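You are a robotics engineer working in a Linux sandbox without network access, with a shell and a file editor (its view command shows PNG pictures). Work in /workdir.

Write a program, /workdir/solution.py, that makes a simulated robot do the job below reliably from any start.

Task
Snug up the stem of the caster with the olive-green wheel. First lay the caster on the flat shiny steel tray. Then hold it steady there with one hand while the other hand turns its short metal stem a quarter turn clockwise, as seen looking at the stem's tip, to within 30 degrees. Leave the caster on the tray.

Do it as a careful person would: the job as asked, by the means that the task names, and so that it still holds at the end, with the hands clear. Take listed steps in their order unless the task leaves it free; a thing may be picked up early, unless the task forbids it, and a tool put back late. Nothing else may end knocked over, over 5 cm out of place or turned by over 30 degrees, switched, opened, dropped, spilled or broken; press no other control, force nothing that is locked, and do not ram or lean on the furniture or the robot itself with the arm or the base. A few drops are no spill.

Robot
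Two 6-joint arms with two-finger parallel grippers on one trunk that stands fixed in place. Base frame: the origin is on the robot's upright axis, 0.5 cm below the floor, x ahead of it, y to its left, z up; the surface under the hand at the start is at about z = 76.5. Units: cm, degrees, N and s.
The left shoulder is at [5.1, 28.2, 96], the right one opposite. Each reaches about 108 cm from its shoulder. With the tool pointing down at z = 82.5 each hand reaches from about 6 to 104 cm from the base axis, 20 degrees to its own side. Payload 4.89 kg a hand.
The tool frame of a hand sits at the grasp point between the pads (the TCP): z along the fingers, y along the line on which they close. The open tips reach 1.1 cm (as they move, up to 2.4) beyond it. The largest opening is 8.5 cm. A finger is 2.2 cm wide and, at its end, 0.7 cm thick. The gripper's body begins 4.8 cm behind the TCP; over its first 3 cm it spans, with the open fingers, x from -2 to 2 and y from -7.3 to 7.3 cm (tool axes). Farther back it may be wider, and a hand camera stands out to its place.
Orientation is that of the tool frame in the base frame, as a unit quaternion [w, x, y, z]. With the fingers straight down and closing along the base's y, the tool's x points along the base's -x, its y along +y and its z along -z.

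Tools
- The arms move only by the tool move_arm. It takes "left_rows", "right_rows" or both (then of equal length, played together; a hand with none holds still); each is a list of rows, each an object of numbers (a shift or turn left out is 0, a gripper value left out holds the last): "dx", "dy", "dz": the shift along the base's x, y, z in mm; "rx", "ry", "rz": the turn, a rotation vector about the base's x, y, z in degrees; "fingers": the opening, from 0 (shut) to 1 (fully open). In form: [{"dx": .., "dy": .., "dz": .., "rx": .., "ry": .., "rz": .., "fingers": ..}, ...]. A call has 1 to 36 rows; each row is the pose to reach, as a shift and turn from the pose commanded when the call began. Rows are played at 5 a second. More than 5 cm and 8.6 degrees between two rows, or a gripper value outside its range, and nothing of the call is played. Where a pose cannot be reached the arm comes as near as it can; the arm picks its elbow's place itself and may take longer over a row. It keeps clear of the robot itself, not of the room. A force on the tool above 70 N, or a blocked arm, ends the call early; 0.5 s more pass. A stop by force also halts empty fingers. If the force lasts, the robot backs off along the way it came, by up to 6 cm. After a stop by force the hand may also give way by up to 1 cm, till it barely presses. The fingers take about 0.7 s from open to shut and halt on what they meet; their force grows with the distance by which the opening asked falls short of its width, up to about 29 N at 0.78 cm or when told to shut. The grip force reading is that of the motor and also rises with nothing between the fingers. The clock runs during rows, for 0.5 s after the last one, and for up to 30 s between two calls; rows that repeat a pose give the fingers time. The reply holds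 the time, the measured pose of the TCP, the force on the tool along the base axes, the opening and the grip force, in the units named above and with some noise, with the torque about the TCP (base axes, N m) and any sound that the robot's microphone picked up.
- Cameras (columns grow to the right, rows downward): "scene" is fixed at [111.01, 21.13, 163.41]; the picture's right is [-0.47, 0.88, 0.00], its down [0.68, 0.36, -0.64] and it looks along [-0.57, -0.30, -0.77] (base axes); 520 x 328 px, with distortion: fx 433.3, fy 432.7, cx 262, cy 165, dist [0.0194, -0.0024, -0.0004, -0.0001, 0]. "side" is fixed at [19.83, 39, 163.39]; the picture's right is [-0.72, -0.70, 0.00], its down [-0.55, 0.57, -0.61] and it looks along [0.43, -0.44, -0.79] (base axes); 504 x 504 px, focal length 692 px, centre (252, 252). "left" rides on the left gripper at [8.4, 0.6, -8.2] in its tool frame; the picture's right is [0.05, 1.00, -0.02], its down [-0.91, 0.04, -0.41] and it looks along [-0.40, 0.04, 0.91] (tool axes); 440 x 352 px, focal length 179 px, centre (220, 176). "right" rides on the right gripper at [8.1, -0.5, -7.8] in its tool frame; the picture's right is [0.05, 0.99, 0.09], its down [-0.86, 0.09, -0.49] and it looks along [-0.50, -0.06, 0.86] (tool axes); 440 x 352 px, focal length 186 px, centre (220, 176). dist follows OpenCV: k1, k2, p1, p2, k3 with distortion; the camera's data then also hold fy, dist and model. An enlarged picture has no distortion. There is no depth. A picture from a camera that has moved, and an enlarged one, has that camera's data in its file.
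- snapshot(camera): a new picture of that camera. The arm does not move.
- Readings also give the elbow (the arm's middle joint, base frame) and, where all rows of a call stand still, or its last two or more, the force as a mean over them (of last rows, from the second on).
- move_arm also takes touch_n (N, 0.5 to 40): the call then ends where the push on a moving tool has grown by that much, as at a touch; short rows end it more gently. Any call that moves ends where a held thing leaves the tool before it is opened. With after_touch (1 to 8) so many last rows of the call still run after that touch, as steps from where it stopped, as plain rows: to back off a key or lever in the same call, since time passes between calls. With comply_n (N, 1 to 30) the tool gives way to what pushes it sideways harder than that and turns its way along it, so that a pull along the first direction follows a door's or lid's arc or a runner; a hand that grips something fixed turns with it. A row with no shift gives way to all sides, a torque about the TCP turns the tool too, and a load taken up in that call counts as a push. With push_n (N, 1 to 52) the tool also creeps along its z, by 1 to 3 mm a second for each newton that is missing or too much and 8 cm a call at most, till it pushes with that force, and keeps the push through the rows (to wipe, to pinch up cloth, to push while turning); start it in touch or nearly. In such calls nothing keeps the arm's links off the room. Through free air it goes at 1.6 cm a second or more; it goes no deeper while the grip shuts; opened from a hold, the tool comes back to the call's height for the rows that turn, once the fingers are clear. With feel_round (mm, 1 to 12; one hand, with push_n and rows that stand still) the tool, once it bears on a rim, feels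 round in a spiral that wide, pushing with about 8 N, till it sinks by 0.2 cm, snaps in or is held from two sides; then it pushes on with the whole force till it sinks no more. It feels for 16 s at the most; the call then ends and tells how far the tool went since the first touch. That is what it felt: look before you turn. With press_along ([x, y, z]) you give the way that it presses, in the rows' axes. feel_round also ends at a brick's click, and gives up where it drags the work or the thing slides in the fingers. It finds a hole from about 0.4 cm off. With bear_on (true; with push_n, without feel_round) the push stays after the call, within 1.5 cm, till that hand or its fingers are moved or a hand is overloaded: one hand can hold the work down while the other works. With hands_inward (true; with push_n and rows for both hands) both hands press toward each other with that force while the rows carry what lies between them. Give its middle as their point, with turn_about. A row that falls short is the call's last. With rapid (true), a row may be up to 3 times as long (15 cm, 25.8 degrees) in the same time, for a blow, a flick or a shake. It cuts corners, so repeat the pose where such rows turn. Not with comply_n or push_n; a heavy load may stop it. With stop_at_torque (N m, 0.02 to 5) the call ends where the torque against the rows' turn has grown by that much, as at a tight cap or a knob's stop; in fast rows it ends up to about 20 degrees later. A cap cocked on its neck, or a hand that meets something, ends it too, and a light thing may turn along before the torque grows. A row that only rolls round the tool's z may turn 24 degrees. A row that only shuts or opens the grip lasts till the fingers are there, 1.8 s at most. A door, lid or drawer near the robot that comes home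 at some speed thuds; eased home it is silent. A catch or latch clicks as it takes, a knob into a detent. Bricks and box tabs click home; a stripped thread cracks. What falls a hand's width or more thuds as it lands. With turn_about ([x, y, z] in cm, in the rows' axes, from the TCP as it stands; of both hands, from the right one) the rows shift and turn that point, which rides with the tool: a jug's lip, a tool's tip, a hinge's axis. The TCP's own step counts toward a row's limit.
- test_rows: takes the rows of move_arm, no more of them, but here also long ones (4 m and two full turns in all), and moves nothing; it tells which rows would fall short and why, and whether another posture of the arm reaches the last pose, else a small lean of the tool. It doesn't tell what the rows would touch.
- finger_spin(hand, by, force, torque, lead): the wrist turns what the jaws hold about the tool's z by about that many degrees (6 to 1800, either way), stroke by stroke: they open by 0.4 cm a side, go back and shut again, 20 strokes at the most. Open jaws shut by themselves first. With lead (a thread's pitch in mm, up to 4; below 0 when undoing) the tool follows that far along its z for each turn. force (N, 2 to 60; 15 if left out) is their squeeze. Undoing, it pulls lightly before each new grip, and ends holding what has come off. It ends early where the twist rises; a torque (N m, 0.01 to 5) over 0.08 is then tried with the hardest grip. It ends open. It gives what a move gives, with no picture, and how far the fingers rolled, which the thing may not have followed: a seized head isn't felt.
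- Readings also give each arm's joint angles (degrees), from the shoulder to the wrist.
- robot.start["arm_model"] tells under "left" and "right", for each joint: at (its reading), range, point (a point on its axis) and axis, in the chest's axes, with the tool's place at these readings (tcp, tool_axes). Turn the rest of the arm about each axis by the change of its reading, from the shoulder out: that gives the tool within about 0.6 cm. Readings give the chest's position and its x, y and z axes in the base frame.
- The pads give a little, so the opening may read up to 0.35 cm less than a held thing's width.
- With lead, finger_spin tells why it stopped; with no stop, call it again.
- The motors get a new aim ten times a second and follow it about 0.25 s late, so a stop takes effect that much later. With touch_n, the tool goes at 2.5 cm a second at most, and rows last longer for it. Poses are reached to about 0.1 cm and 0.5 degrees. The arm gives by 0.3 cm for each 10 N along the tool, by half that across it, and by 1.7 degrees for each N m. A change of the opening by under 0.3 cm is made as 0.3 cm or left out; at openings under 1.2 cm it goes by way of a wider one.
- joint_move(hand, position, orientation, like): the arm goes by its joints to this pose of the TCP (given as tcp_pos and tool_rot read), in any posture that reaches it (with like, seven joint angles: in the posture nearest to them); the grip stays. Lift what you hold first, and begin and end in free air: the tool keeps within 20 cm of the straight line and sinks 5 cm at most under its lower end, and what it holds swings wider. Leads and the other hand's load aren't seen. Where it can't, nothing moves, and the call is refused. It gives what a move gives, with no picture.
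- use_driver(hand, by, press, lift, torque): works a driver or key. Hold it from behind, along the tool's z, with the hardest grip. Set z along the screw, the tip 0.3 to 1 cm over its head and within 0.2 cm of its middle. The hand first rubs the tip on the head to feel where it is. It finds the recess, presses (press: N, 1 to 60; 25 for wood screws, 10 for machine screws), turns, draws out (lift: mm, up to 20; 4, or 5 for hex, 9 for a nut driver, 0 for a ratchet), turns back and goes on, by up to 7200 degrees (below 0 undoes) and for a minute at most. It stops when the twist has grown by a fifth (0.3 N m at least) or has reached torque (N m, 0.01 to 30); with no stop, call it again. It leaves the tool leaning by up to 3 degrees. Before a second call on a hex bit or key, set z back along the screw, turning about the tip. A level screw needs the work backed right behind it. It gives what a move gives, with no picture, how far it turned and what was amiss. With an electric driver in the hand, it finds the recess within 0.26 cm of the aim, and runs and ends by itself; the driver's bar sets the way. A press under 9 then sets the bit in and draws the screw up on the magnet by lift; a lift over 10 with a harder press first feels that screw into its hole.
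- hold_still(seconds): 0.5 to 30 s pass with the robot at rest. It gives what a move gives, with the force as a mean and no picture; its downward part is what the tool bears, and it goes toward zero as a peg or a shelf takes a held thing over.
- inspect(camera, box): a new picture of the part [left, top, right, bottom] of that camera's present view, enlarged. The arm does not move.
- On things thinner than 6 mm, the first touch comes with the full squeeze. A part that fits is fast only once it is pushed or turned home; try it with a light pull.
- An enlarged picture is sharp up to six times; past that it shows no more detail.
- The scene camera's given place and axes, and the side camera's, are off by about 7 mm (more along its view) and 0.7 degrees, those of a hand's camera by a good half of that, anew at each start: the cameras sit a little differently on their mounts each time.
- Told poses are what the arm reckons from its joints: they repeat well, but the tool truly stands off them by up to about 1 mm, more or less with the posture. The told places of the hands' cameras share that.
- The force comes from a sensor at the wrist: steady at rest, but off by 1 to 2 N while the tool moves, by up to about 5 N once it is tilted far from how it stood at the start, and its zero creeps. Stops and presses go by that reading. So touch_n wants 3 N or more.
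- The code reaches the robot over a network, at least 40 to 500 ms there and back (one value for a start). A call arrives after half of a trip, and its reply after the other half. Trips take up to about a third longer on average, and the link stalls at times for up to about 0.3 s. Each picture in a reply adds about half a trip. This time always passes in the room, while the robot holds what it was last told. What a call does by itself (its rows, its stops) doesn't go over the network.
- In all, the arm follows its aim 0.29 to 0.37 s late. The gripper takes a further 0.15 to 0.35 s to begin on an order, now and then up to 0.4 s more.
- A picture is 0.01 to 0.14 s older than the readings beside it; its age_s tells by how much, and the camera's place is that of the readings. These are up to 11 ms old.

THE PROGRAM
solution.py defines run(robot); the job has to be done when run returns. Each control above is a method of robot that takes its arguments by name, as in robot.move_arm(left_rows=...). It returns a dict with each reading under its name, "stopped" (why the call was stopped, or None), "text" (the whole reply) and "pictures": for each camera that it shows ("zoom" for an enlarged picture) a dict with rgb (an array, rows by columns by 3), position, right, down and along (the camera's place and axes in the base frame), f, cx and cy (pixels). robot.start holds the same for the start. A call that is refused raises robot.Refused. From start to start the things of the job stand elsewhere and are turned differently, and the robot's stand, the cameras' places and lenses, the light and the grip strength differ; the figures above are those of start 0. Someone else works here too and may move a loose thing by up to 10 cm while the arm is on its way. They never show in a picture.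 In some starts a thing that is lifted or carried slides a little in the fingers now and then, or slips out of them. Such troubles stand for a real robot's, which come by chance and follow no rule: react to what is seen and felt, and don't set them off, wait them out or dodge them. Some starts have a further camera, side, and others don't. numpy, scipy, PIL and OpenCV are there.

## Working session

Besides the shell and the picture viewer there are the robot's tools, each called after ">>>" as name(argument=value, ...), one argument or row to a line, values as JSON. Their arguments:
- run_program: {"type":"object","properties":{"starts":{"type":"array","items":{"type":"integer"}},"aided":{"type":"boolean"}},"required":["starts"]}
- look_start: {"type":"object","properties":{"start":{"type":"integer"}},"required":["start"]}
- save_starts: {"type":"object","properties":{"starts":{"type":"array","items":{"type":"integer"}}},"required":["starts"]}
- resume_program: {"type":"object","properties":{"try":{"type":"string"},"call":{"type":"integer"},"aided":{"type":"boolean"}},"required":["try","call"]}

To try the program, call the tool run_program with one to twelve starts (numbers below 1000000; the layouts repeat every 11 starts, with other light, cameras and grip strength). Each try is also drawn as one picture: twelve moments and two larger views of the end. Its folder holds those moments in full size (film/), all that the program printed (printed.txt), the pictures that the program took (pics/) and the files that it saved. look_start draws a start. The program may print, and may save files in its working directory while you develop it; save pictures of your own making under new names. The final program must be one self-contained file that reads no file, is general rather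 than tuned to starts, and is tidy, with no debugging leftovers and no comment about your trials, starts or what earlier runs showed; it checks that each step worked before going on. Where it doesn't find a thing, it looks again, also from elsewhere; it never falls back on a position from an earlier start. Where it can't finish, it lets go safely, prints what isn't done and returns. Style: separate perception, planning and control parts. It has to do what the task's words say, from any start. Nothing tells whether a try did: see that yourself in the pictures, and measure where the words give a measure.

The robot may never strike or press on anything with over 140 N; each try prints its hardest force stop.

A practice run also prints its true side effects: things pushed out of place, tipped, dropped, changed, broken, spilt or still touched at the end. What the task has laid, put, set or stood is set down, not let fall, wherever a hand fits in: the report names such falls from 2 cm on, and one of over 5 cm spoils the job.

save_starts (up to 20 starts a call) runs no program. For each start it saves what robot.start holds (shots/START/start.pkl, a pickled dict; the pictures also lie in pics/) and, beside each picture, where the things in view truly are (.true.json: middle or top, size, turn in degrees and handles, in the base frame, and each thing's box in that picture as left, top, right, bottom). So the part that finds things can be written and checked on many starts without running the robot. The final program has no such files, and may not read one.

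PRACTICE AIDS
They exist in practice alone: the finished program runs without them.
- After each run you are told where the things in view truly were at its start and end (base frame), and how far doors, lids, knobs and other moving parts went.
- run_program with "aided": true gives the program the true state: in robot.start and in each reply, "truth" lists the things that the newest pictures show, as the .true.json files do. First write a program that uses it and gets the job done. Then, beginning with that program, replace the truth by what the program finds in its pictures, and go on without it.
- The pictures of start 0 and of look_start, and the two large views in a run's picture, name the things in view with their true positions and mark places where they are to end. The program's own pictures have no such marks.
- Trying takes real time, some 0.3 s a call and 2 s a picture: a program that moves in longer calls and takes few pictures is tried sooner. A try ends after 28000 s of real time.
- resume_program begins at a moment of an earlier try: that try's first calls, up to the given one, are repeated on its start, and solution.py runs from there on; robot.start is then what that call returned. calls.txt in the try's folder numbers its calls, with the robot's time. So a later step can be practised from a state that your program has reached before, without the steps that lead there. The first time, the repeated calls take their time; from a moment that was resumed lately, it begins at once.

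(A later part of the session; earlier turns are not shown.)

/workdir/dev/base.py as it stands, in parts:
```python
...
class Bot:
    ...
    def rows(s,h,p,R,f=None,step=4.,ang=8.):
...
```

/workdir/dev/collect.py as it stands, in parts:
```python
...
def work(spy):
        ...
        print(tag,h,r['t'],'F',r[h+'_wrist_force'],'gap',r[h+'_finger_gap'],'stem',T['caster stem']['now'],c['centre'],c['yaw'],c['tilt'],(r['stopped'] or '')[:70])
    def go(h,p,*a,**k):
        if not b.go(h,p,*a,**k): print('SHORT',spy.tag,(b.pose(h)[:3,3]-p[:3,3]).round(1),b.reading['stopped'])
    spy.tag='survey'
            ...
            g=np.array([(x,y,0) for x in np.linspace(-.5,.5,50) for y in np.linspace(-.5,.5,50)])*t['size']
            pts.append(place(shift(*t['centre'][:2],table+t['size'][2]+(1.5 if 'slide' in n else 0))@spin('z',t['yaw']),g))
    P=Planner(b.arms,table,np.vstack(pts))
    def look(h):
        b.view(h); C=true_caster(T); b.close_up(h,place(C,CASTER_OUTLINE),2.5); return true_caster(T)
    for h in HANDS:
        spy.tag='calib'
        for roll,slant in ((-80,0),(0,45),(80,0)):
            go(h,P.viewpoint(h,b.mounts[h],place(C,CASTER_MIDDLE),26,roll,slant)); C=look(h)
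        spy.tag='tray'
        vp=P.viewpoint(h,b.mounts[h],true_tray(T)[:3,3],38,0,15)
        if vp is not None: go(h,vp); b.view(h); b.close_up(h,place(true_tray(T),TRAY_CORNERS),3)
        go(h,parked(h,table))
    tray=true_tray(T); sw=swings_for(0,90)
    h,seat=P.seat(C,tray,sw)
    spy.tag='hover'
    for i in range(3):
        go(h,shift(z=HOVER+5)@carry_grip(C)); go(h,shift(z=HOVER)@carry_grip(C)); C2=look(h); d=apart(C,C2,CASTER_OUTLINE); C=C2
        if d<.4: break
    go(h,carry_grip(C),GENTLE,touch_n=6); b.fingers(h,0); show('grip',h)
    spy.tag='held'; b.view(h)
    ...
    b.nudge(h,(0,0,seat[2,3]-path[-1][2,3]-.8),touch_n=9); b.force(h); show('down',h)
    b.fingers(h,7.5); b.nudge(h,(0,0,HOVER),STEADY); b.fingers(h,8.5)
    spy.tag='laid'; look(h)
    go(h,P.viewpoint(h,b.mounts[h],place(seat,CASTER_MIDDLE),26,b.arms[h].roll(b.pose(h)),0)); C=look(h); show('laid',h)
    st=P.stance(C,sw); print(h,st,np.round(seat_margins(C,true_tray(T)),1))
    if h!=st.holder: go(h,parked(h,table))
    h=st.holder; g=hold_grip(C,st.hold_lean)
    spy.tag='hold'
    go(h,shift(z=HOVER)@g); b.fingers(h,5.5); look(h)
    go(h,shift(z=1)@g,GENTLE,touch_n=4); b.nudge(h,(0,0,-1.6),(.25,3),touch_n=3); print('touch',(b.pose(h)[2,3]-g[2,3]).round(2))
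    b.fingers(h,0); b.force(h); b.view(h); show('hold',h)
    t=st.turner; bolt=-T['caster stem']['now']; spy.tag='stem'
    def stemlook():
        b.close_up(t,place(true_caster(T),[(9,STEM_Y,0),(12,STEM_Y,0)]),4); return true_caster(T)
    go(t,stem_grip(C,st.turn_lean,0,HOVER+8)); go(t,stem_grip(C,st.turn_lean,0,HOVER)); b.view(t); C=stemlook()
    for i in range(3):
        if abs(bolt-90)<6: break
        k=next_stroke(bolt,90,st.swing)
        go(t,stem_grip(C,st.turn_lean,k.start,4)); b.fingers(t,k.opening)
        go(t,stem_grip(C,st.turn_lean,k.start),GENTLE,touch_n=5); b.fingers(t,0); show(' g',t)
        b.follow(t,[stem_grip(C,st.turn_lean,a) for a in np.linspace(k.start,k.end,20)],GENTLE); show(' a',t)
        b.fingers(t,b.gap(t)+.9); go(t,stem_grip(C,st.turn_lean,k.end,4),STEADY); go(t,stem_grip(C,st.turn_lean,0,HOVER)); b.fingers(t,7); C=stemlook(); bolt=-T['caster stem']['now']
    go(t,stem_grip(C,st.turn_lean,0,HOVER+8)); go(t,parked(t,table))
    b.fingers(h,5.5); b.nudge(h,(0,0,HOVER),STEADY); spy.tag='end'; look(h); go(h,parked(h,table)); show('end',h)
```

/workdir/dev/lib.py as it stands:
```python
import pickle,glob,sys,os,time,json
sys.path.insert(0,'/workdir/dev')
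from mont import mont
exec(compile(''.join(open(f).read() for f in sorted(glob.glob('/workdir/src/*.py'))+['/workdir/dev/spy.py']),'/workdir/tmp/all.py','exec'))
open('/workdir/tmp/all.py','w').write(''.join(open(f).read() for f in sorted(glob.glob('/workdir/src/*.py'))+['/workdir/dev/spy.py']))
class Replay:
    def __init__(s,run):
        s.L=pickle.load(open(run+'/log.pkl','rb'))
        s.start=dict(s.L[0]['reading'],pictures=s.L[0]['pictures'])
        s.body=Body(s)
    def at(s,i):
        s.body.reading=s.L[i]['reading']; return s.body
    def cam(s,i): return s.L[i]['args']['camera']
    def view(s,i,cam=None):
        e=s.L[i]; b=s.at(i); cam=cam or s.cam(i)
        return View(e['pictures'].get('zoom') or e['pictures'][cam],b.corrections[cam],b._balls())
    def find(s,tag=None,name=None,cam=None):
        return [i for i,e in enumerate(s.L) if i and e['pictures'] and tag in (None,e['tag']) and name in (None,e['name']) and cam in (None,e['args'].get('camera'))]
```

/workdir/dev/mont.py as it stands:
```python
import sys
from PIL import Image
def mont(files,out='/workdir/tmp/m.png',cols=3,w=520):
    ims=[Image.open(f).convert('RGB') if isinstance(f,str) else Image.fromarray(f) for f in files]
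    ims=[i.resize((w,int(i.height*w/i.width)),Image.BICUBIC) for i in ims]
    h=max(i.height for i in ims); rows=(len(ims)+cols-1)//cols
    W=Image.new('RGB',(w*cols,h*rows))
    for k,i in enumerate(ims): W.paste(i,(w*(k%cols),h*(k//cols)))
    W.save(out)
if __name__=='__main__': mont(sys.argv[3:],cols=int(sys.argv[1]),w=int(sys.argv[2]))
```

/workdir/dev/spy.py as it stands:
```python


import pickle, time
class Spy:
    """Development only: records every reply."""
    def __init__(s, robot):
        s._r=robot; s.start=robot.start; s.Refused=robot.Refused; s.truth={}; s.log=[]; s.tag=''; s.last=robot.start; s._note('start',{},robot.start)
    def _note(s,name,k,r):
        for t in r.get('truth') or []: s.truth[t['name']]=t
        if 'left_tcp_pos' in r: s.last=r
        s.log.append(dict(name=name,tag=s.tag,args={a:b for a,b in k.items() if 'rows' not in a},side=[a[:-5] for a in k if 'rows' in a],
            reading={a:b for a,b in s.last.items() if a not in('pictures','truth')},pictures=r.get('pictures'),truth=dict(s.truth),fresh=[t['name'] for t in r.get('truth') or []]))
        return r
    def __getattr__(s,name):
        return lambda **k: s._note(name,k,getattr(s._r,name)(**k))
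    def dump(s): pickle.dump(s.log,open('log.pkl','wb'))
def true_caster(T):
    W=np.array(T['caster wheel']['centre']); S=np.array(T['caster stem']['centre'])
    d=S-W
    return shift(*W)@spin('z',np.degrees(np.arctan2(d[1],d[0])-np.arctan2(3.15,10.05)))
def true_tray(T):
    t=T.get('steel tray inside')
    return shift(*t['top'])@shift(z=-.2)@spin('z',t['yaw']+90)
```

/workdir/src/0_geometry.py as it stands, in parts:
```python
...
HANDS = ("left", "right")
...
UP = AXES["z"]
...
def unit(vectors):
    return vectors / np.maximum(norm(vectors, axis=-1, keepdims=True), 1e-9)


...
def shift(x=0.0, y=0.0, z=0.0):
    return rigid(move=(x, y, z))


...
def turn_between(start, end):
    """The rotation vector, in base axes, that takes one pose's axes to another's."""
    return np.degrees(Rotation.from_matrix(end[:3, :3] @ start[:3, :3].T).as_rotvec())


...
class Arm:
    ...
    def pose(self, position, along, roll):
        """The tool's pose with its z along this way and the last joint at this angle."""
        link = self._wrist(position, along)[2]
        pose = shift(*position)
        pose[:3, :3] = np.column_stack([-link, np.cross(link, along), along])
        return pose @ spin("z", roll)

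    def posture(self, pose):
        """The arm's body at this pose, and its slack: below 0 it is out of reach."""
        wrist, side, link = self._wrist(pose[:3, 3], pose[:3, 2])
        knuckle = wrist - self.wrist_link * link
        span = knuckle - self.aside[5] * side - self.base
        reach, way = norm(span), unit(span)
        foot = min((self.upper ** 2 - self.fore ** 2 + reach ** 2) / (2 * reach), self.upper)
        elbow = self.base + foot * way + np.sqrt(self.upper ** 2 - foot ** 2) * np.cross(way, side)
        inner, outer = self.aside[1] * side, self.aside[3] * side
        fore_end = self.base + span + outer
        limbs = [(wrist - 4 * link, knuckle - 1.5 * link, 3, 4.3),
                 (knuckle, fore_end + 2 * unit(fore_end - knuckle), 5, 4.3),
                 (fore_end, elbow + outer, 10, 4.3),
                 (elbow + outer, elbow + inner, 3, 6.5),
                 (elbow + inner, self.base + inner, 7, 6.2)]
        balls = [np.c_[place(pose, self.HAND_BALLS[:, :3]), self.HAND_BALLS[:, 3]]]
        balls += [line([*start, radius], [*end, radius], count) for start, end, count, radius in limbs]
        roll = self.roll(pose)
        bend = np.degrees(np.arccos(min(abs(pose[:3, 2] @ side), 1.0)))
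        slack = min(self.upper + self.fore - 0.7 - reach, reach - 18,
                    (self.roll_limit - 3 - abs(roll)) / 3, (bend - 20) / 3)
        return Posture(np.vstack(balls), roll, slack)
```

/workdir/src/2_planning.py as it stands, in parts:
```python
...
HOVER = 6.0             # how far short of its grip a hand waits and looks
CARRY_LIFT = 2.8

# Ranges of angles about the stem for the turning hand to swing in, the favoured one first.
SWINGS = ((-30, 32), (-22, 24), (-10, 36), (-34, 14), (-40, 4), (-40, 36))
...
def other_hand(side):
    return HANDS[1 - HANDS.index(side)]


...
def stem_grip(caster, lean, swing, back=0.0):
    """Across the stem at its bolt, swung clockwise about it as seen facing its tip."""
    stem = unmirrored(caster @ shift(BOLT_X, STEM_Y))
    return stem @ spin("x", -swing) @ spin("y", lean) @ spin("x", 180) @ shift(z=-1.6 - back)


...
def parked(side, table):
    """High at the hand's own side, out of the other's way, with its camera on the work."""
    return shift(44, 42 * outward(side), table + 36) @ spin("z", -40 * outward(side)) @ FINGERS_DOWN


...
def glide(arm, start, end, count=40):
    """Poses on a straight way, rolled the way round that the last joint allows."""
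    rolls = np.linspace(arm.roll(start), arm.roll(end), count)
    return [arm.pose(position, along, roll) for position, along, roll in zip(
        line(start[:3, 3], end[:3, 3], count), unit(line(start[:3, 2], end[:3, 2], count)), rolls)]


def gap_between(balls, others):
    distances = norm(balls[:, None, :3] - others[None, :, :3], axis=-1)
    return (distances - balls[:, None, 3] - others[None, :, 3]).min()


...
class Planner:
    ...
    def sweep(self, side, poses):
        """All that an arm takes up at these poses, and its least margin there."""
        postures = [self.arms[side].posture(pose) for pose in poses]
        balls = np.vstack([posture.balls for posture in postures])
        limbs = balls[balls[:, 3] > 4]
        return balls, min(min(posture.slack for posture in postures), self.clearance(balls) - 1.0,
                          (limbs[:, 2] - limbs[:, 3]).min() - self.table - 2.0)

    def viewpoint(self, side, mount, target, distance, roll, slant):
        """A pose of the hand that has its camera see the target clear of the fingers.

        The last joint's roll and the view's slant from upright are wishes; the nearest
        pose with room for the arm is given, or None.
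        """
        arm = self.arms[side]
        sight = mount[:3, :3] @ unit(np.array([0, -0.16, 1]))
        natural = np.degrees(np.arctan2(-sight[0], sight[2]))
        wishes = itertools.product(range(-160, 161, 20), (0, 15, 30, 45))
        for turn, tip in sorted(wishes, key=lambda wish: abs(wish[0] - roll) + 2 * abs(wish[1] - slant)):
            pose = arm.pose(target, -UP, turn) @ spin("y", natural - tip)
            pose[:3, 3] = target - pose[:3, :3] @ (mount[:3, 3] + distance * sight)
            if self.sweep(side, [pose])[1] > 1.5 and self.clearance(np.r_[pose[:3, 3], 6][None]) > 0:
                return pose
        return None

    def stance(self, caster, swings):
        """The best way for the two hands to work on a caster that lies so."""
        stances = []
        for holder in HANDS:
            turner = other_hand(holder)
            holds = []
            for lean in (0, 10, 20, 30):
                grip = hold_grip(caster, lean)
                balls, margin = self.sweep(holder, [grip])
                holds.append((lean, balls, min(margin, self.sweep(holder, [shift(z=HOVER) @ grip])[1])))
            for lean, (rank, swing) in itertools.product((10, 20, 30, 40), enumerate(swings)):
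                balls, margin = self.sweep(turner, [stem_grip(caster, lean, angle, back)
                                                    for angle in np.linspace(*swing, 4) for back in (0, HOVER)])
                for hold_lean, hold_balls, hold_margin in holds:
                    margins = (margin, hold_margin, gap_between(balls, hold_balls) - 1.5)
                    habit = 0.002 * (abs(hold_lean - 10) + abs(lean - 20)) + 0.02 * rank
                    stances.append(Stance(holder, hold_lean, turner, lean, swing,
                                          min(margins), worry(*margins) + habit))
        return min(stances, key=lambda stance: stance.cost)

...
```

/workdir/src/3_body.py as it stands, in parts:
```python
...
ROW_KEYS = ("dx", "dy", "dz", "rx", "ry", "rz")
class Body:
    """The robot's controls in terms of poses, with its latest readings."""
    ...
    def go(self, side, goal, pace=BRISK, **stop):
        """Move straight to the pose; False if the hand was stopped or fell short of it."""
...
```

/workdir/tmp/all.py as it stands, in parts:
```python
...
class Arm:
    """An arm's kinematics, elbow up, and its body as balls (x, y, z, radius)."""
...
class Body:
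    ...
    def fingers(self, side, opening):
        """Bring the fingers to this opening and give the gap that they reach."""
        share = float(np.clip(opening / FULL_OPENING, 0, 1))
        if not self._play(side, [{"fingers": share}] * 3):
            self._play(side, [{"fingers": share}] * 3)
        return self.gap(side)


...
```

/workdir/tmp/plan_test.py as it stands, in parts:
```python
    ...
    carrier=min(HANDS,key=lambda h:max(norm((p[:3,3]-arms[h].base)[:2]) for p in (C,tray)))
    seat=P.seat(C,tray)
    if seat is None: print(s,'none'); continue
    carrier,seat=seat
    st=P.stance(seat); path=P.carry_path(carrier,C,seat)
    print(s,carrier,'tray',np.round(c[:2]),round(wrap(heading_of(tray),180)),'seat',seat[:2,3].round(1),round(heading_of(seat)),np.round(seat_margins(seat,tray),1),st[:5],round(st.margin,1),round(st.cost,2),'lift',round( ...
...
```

```bash
cd /workdir && cat > dev/probe_arms.py <<'E'

import re
def run(robot):
    b=Body(robot); rng=np.random.default_rng(1); out=[]
    def test(h,poses):
        s=b.pose(h); rows=[]
        for p in poses:
            rows.append(dict(zip(ROW_KEYS,np.r_[10*(p[:3,3]-s[:3,3]),turn_between(s,p)].tolist())))
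        return robot.test_rows(**{h+'_rows':rows})
    n=0
    for k in range(8):
        o=HANDS[k%2]; h=other_hand(o)
        b.go(h,parked(h,76.5))
        pos=np.array([rng.uniform(45,88),rng.uniform(-15,15),rng.uniform(92,96)])
        b.go(o,b.arms[o].pose(pos+[0,0,8],-UP,0))
        b.go(o,b.arms[o].pose(pos,unit(np.r_[rng.uniform(-.3,.3,2),-1]),rng.uniform(-160,160)))
        ob=b.arms[o].posture(b.pose(o)).balls
        for j in range(14):
            while True:
                g=b.arms[h].pose(pos+np.r_[rng.uniform(-25,8),rng.uniform(-15,15),rng.uniform(-3,15)],unit(np.r_[rng.uniform(-.8,.8,2),-1]),rng.uniform(-160,160))
                path=glide(b.arms[h],b.pose(h),g,200)
                ps=[b.arms[h].posture(p) for p in path]
                gaps=np.array([gap_between(p.balls,ob) for p in ps])
                if gaps.min()<-2 and gaps[0]>10 and min(p.slack for p in ps)>1: break
            a=np.argmax(gaps<9); z=np.argmax(gaps<-2)
            idx=list(np.linspace(1,a,8).astype(int))+list(np.linspace(a+1,z,28).astype(int))
            r=test(h,[path[i] for i in idx])
            if n<3: print(r['text'])
            n+=1
            out.append(dict(h=h,other=b.pose(o),poses=[path[i] for i in idx],text=r['text']))
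        b.go(o,shift(z=10)@b.pose(o)); b.go(o,parked(o,76.5))
    pickle.dump((robot.start['arm_model'],robot.start['chest position'],out),open('arms.pkl','wb'))
E
cat src/0_geometry.py src/1_perception.py src/2_planning.py src/3_body.py dev/spy.py dev/probe_arms.py > solution.py
```

```text
(no output)
```

>>> run_program(
  starts=[0],
  aided=true,
)

```text
start 0: the program ran to its end; ended at 194 s after 154 calls; force stops 0; side effects: none; picture: runs/008_start0/film.png
truly, at the start (base frame, cm): swivel caster middle [52.6, 5.4, 79.5], turned 1.0 degrees; steel tray inside top [76.9, -11.7, 76.7], turned 122.0 degrees; caster stem middle [51.8, 11.8, 79.5], turned to 0.0 degrees (shut 0.0, open 360.0); agitator cap bag middle [50.4, -31.0, 77.0], turned -85.0 degrees; agitator cap bag middle [55.4, -41.0, 77.0], turned -94.0 degrees; fifty cent push bar middle [74.5, -33.3, 78.4], slid to -0.0 (shut 0.0, open 5.8); fifty cent coin slide middle [78.3, -33.7, 79.7], turned -96.0 degrees; caster wheel middle [55.1, 1.8, 79.5], turned to -0.0 degrees (shut 0.0, open 360.0); sale box middle [78.5, 47.4, 82.5], turned -103.0 degrees; seventy-five cent push bar middle [73.7, -43.9, 78.4], slid to -0.0 (shut 0.0, open 5.8); steel tray middle [76.9, -11.7, 77.0], turned 122.0 degrees; seventy-five cent coin slide middle [77.6, -44.1, 79.7], turned -93.0 degrees; microfibre cloth middle [48.2, 48.2, 76.8], its own corners [[38.1, 59.2, 76.8], [37.1, 38.8, 76.8], [57.6, 37.6, 76.8], [58.7, 58.0, 76.9]], 100% lying open; agitator cap bag middle [50.3, -50.4, 77.4], turned -105.0 degrees; clutch spring bag middle [67.8, -57.3, 77.5], turned -94.0 degrees; drive block bag middle [74.6, -57.4, 77.7], turned -94.0 degrees
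truly, at the end (base frame, cm): swivel caster middle [52.6, 5.4, 79.5], turned 1.0 degrees; steel tray inside top [76.9, -11.7, 76.7], turned 122.0 degrees; caster stem middle [51.8, 11.8, 79.5], turned to 0.0 degrees (shut 0.0, open 360.0); microfibre cloth middle [48.2, 48.2, 76.8], its own corners [[38.1, 59.2, 76.8], [37.1, 38.8, 76.8], [57.6, 37.6, 76.8], [58.7, 58.0, 76.9]], 100% lying open; agitator cap bag middle [50.3, -50.4, 77.4], turned -105.0 degrees; agitator cap bag middle [55.4, -41.0, 77.0], turned -94.0 degrees; agitator cap bag middle [50.4, -31.0, 77.0], turned -85.0 degrees; clutch spring bag middle [67.8, -57.3, 77.5], turned -94.0 degrees
truly, parts that move: caster stem turns from 0 (shut) to 360 (open) degrees: 0 at the start, 0 to 0 on the way, 0 at the end; fifty cent push bar slides from 0 (shut) to 58 (open) mm: -0 at the start, -0 to -0 on the way, -0 at the end; caster wheel turns from 0 (shut) to 360 (open) degrees: -0 at the start, -0 to -0 on the way, -0 at the end; seventy-five cent push bar slides from 0 (shut) to 58 (open) mm: -0 at the start, -0 to -0 on the way, -0 at the end
right hand would fall short: row 35, 36 (row 35: the arm would meet the other arm; short by 0.5 cm and 1.0 degrees; no clear posture reaches the last pose from here; it does with the tool turned by [12.0, 10.0, 0.0] degrees about the base axes)
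right hand would fall short: row 25, 26, 27, 28, 29, 30, 31, 32, 33, 34, 35, 36 (row 25: the arm would meet the other arm; short by 0.3 cm and 1.0 degrees; no clear posture reaches the last pose from here; it does with the tool turned by [5.0, -12.0, 7.0] degrees about the base axes)
right hand would fall short: row 30, 31, 32, 33, 34, 35, 36 (row 30: the arm would meet the other arm; short by 0.4 cm and 0.0 degrees; no clear posture reaches the last pose from here; it does with the tool turned by [-14.0, -26.0, 4.0] degrees about the base axes)
```

```bash
cd /workdir && cat > tmp/arms.py <<'E'
exec(open('dev/lib.py').read())
import re
model,chest,out=pickle.load(open('runs/008_start0/arms.pkl','rb'))
arms={h:Arm(model[h],np.array(chest)) for h in HANDS}
def part(i): return 'hand%d'%i if i<14 else 'wl%d'%i if i<17 else 'w1_%d'%i if i<22 else 'fore%d'%i if i<32 else 'elb%d'%i if i<35 else 'up%d'%i
R=[]
for o in out:
    m=re.search(r'\(row (\d+): the arm would meet the other',o['text'])
    h=o['h']; ob=arms[other_hand(h)].posture(o['other']).balls
    if not m: print('none',o['text'][:150]); continue
    k=int(m.group(1))-1
    b=arms[h].posture(o['poses'][k]).balls
    D=norm(b[:,None,:3]-ob[None,:,:3],axis=-1)-b[:,None,3]-ob[None,:,3]
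    i,j=np.unravel_index(D.argmin(),D.shape)
    R.append((round(D.min(),1),k,part(i),part(j)))
for r in sorted(R): print(r)
E
python3 tmp/arms.py
```

```text
none every row is in reach
none every row is in reach
none every row is in reach
none every row is in reach
none every row is in reach
none every row is in reach
none every row is in reach
none every row is in reach
none every row is in reach
none every row is in reach
none every row is in reach
none every row is in reach
none every row is in reach
none every row is in reach
none every row is in reach
none every row is in reach
none every row is in reach
(np.float64(-2.2), 35, 'hand13', 'wl15')
(np.float64(-2.0), 35, 'hand5', 'hand1')
(np.float64(-1.6), 34, 'hand13', 'wl14')
(np.float64(-1.6), 34, 'hand13', 'wl16')
(np.float64(-1.5), 34, 'hand13', 'wl16')
(np.float64(-1.4), 31, 'hand9', 'hand1')
(np.float64(-1.4), 33, 'hand13', 'hand3')
(np.float64(-1.4), 33, 'hand2', 'wl15')
(np.float64(-1.4), 34, 'hand1', 'w1_17')
(np.float64(-1.2), 34, 'hand4', 'fore27')
(np.float64(-1.1), 32, 'hand11', 'wl14')
(np.float64(-1.1), 33, 'hand1', 'wl16')
(np.float64(-1.1), 33, 'hand11', 'hand2')
(np.float64(-1.0), 29, 'hand5', 'hand2')
(np.float64(-1.0), 31, 'hand13', 'w1_17')
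(np.float64(-1.0), 32, 'hand1', 'w1_17')
(np.float64(-1.0), 32, 'hand3', 'wl16')
(np.float64(-1.0), 33, 'hand2', 'hand13')
(np.float64(-1.0), 33, 'hand2', 'wl15')
(np.float64(-1.0), 33, 'hand2', 'wl16')
(np.float64(-0.9), 32, 'hand1', 'wl16')
(np.float64(-0.9), 32, 'hand11', 'w1_17')
(np.float64(-0.9), 32, 'hand11', 'wl14')
(np.float64(-0.9), 32, 'hand3', 'wl16')
(np.float64(-0.9), 32, 'hand8', 'hand4')
(np.float64(-0.9), 33, 'hand3', 'w1_17')
(np.float64(-0.8), 31, 'hand11', 'hand3')
(np.float64(-0.8), 31, 'hand2', 'wl16')
(np.float64(-0.8), 32, 'hand11', 'w1_17')
(np.float64(-0.8), 32, 'hand11', 'wl15')
(np.float64(-0.8), 32, 'hand3', 'wl15')
(np.float64(-0.7), 28, 'hand11', 'wl14')
(np.float64(-0.7), 31, 'hand8', 'hand2')
(np.float64(-0.7), 32, 'hand0', 'w1_17')
(np.float64(-0.7), 32, 'hand1', 'wl16')
(np.float64(-0.7), 32, 'hand3', 'hand2')
(np.float64(-0.7), 32, 'hand8', 'hand5')
(np.float64(-0.6), 29, 'hand11', 'wl16')
(np.float64(-0.6), 30, 'hand11', 'wl15')
(np.float64(-0.6), 31, 'hand1', 'wl16')
(np.float64(-0.6), 31, 'hand11', 'hand2')
(np.float64(-0.6), 31, 'hand11', 'wl16')
(np.float64(-0.6), 32, 'hand1', 'w1_17')
(np.float64(-0.6), 32, 'hand1', 'wl14')
(np.float64(-0.6), 32, 'hand8', 'hand2')
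(np.float64(-0.5), 30, 'hand5', 'hand1')
(np.float64(-0.5), 31, 'hand0', 'wl15')
(np.float64(-0.5), 31, 'hand1', 'wl16')
(np.float64(-0.5), 31, 'hand1', 'wl16')
(np.float64(-0.5), 31, 'hand11', 'wl14')
(np.float64(-0.5), 31, 'hand2', 'hand4')
(np.float64(-0.5), 31, 'hand8', 'hand2')
(np.float64(-0.5), 32, 'hand1', 'hand4')
(np.float64(-0.4), 30, 'hand4', 'hand4')
(np.float64(-0.4), 31, 'hand1', 'wl16')
(np.float64(-0.4), 31, 'hand4', 'hand4')
(np.float64(-0.4), 31, 'hand8', 'hand2')
(np.float64(-0.3), 29, 'hand8', 'hand3')
(np.float64(-0.3), 30, 'hand5', 'hand2')
(np.float64(-0.3), 30, 'hand8', 'hand3')
(np.float64(-0.3), 31, 'hand1', 'hand4')
(np.float64(-0.3), 31, 'hand11', 'hand2')
(np.float64(-0.3), 31, 'hand5', 'wl14')
(np.float64(-0.2), 27, 'hand5', 'wl15')
(np.float64(-0.2), 28, 'hand11', 'hand4')
(np.float64(-0.2), 28, 'hand5', 'wl16')
(np.float64(-0.2), 30, 'hand8', 'hand3')
(np.float64(-0.2), 31, 'hand1', 'hand4')
(np.float64(-0.2), 31, 'hand11', 'w1_17')
(np.float64(-0.1), 26, 'hand5', 'hand3')
(np.float64(-0.1), 29, 'hand3', 'wl16')
(np.float64(-0.1), 30, 'hand1', 'hand4')
(np.float64(-0.1), 30, 'hand1', 'wl16')
(np.float64(-0.1), 30, 'hand1', 'wl16')
(np.float64(-0.1), 30, 'hand11', 'wl16')
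(np.float64(-0.1), 30, 'hand2', 'hand4')
(np.float64(-0.1), 30, 'hand3', 'wl16')
(np.float64(-0.1), 31, 'hand8', 'hand3')
(np.float64(0.0), 28, 'hand11', 'wl16')
(np.float64(0.0), 29, 'hand8', 'wl14')
(np.float64(-0.0), 30, 'hand2', 'hand4')
(np.float64(-0.0), 30, 'hand4', 'hand4')
(np.float64(0.1), 28, 'hand8', 'wl16')
(np.float64(0.1), 29, 'hand8', 'hand2')
(np.float64(0.1), 29, 'hand8', 'hand4')
(np.float64(0.2), 26, 'hand5', 'wl16')
(np.float64(0.2), 29, 'hand1', 'hand4')
(np.float64(0.2), 30, 'hand0', 'wl16')
(np.float64(0.3), 28, 'hand11', 'wl14')
(np.float64(0.3), 28, 'hand3', 'hand4')
(np.float64(0.3), 29, 'hand1', 'hand4')
(np.float64(0.5), 28, 'hand8', 'wl16')
(np.float64(0.7), 24, 'hand8', 'wl16')
(np.float64(0.9), 26, 'hand10', 'hand1')
(np.float64(1.4), 29, 'wl15', 'elb34')
```

```bash
cd /workdir && python3 - <<'E'
import re
s=open('src/0_geometry.py').read()
s=s.replace("(elbow + outer, elbow + inner, 3, 6.5),","(elbow + outer, elbow + 1.25 * inner, 4, 7.2),")
open('src/0_geometry.py','w').write(s)
s=open('src/2_planning.py').read()
s=s.replace('''    def viewpoint(self''','''    def route(self, side, start, goal, obstacles):
        """The poses to glide through to the goal: none if the straight way is clear, else the shortest detour."""
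        def margin(*poses):
            path = [pose for one, two in zip(poses, poses[1:]) for pose in glide(self.arms[side], one, two, 16)]
            balls, room = self.sweep(side, path or poses)
            return min(room, gap_between(balls, obstacles) - ARM_GAP)

        def length(via):
            return norm(via[:3, 3] - start[:3, 3]) + norm(via[:3, 3] - goal[:3, 3])

        wanted = min(2.5, margin(start), margin(goal)) - 0.5
        best, best_margin = [goal], margin(start, goal)
        steps = itertools.product((-16, -8, 0, 8), (-24, -12, 0, 12, 24), (0, 6, 16))
        for via in sorted((shift(*step) @ end for step in steps for end in (start, goal)), key=length):
            if best_margin >= wanted:
                break
            if margin(via) > best_margin and margin(start, via, goal) > best_margin:
                best, best_margin = [via, goal], margin(start, via, goal)
        return best

    def viewpoint(self''')
s=s.replace("gap_between(balls, hold_balls) - 1.5","gap_between(balls, hold_balls) - ARM_GAP")
s=s.replace("CARRY_LIFT = 2.8\n","CARRY_LIFT = 2.8\nARM_GAP = 1.5\n")
open('src/2_planning.py','w').write(s)
s=open('dev/collect.py').read()
s=s.replace("""    def go(h,p,*a,**k):
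""","""    def travel(h,p):
        o=other_hand(h); t0=time.time(); R=P.route(h,b.pose(h),p,b.arms[o].posture(b.pose(o)).balls)
        if len(R)>1: print('via',R[0][:3,3].round(),round(time.time()-t0,1))
        for q in R: go(h,q)
    def go(h,p,*a,**k):
""")
s=s.replace("go(t,stem_grip(C,st.turn_lean,0,HOVER+8)); go(t,stem_grip(C,st.turn_lean,0,HOVER)); b.view(t)","travel(t,stem_grip(C,st.turn_lean,0,HOVER)); b.view(t)")
s=s.replace("go(t,stem_grip(C,st.turn_lean,0,HOVER+8)); go(t,parked(t,table))","travel(t,parked(t,table))")
s=s.replace("go(h,shift(z=HOVER)@g); b.fingers(h,5.5)","travel(h,shift(z=HOVER)@g); b.fingers(h,5.5)")
s=s.replace("go(h,P.viewpoint(","travel(h,P.viewpoint(").replace("go(h,parked(h,table))","travel(h,parked(h,table))")
open('dev/collect.py','w').write(s)
E
cat > tmp/g.py <<'E'
exec(open('dev/lib.py').read())
R=Replay('runs/007_start11')
for i,e in enumerate(R.L):
    if e['side'] and i>80:
        b=R.at(i)
        print(i,round(gap_between(*[b.arms[h].posture(b.pose(h)).balls for h in HANDS]),1),'out of reach' in e['reading']['text'],end=' | ')
E
python3 tmp/g.py; python3 tmp/arms.py | tail -5
sed -i 's/seat=P.seat(C,tray)/sw=swings_for(0,90); seat=P.seat(C,tray,sw)/; s/P.stance(seat)/P.stance(seat,sw)/' tmp/plan_test.py; sed -i '/^for sw in SWINGS/,$d' tmp/plan_test.py; python3 tmp/plan_test.py
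```

```text
81 39.9 False | 82 39.7 False | 85 0.5 True | 86 0.4 True | 87 8.8 False | 90 9.6 False | 91 9.6 False | 92 7.5 False | 93 7.5 False | 94 8.3 False | 95 8.2 False | 96 6.4 False | 97 7.7 False | 98 7.7 False | 100 9.9 False | 101 9.9 False | 102 7.9 False | 103 7.9 False | 104 8.0 False | 105 8.0 False | 106 5.9 False | 107 7.6 False | 108 7.6 False | 110 1.0 False | 111 1.0 True | 112 1.0 True | 113 1.0 False | 114 3.1 False | 117 3.2 False | 118 13.7 False | (np.float64(0.3), 28, 'hand3', 'hand4')
(np.float64(0.3), 29, 'hand1', 'hand4')
(np.float64(0.5), 28, 'hand8', 'wl16')
(np.float64(0.7), 24, 'hand8', 'wl16')
(np.float64(0.9), 26, 'hand10', 'hand1')
0 left tray [ 77. -12.] 32 seat [80.2 -9.7] -172 [2.3 1.1] ('right', 10, 'left', 40, (-22, 24)) 3.6 0.12 lift 3.0 11.2
1 right tray [66. 17.] 70 seat [67.  20.3] -122 [2.  1.1] ('left', 10, 'right', 30, (-30, 32)) 3.8 0.06 lift 3.0 10.0
2 right tray [68. -4.] 26 seat [71.5 -2.6] -178 [2.3 1.1] ('left', 10, 'right', 30, (-30, 32)) 3.8 0.04 lift 3.0 6.6
3 left tray [77. -8.] 34 seat [80.3 -6. ] -170 [2.3 1.1] ('right', 10, 'left', 40, (-30, 32)) 3.5 0.1 lift 3.0 11.9
4 right tray [ 87. -20.] -41 seat [ 90.2 -22.7] 121 [2.9 1.1] ('right', 0, 'left', 40, (-30, 32)) 4.0 0.09 lift 3.0 5.9
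5 left tray [73.  2.] -38 seat [76.3 -0.5] 124 [2.9 1.1] ('right', 20, 'left', 20, (-30, 32)) 3.5 0.06 lift 3.0 5.4
6 right tray [ 81. -17.] -17 seat [ 85.  -17.7] 139 [2.3 1.1] ('right', 10, 'left', 30, (-10, 36)) 3.8 0.11 lift 3.0 9.1
7 right tray [ 81. -10.] 5 seat [84.6 -9.5] 179 [1.3 1.1] ('right', 0, 'left', 40, (-30, 32)) 1.7 0.29 lift 3.0 18.9
8 right tray [88. -0.] -84 seat [87.7  3.6] -114 [1.  1.1] ('left', 30, 'right', 10, (-34, 14)) 0.7 0.69 lift 3.0 13.9
9 right tray [ 44. -19.] 21 seat [ 40.8 -20.2] 9 [2.  1.1] ('right', 20, 'left', 20, (-10, 36)) 3.6 0.1 lift 3.0 8.5
10 left tray [73. -3.] 43 seat [75.4 -0.6] -161 [2.3 1.1] ('left', 20, 'right', 20, (-22, 24)) 3.6 0.08 lift 3.0 14.5
```

```bash
cd /workdir && cat src/0_geometry.py src/1_perception.py src/2_planning.py src/3_body.py dev/spy.py dev/collect.py > solution.py
```

```text
(no output)
```

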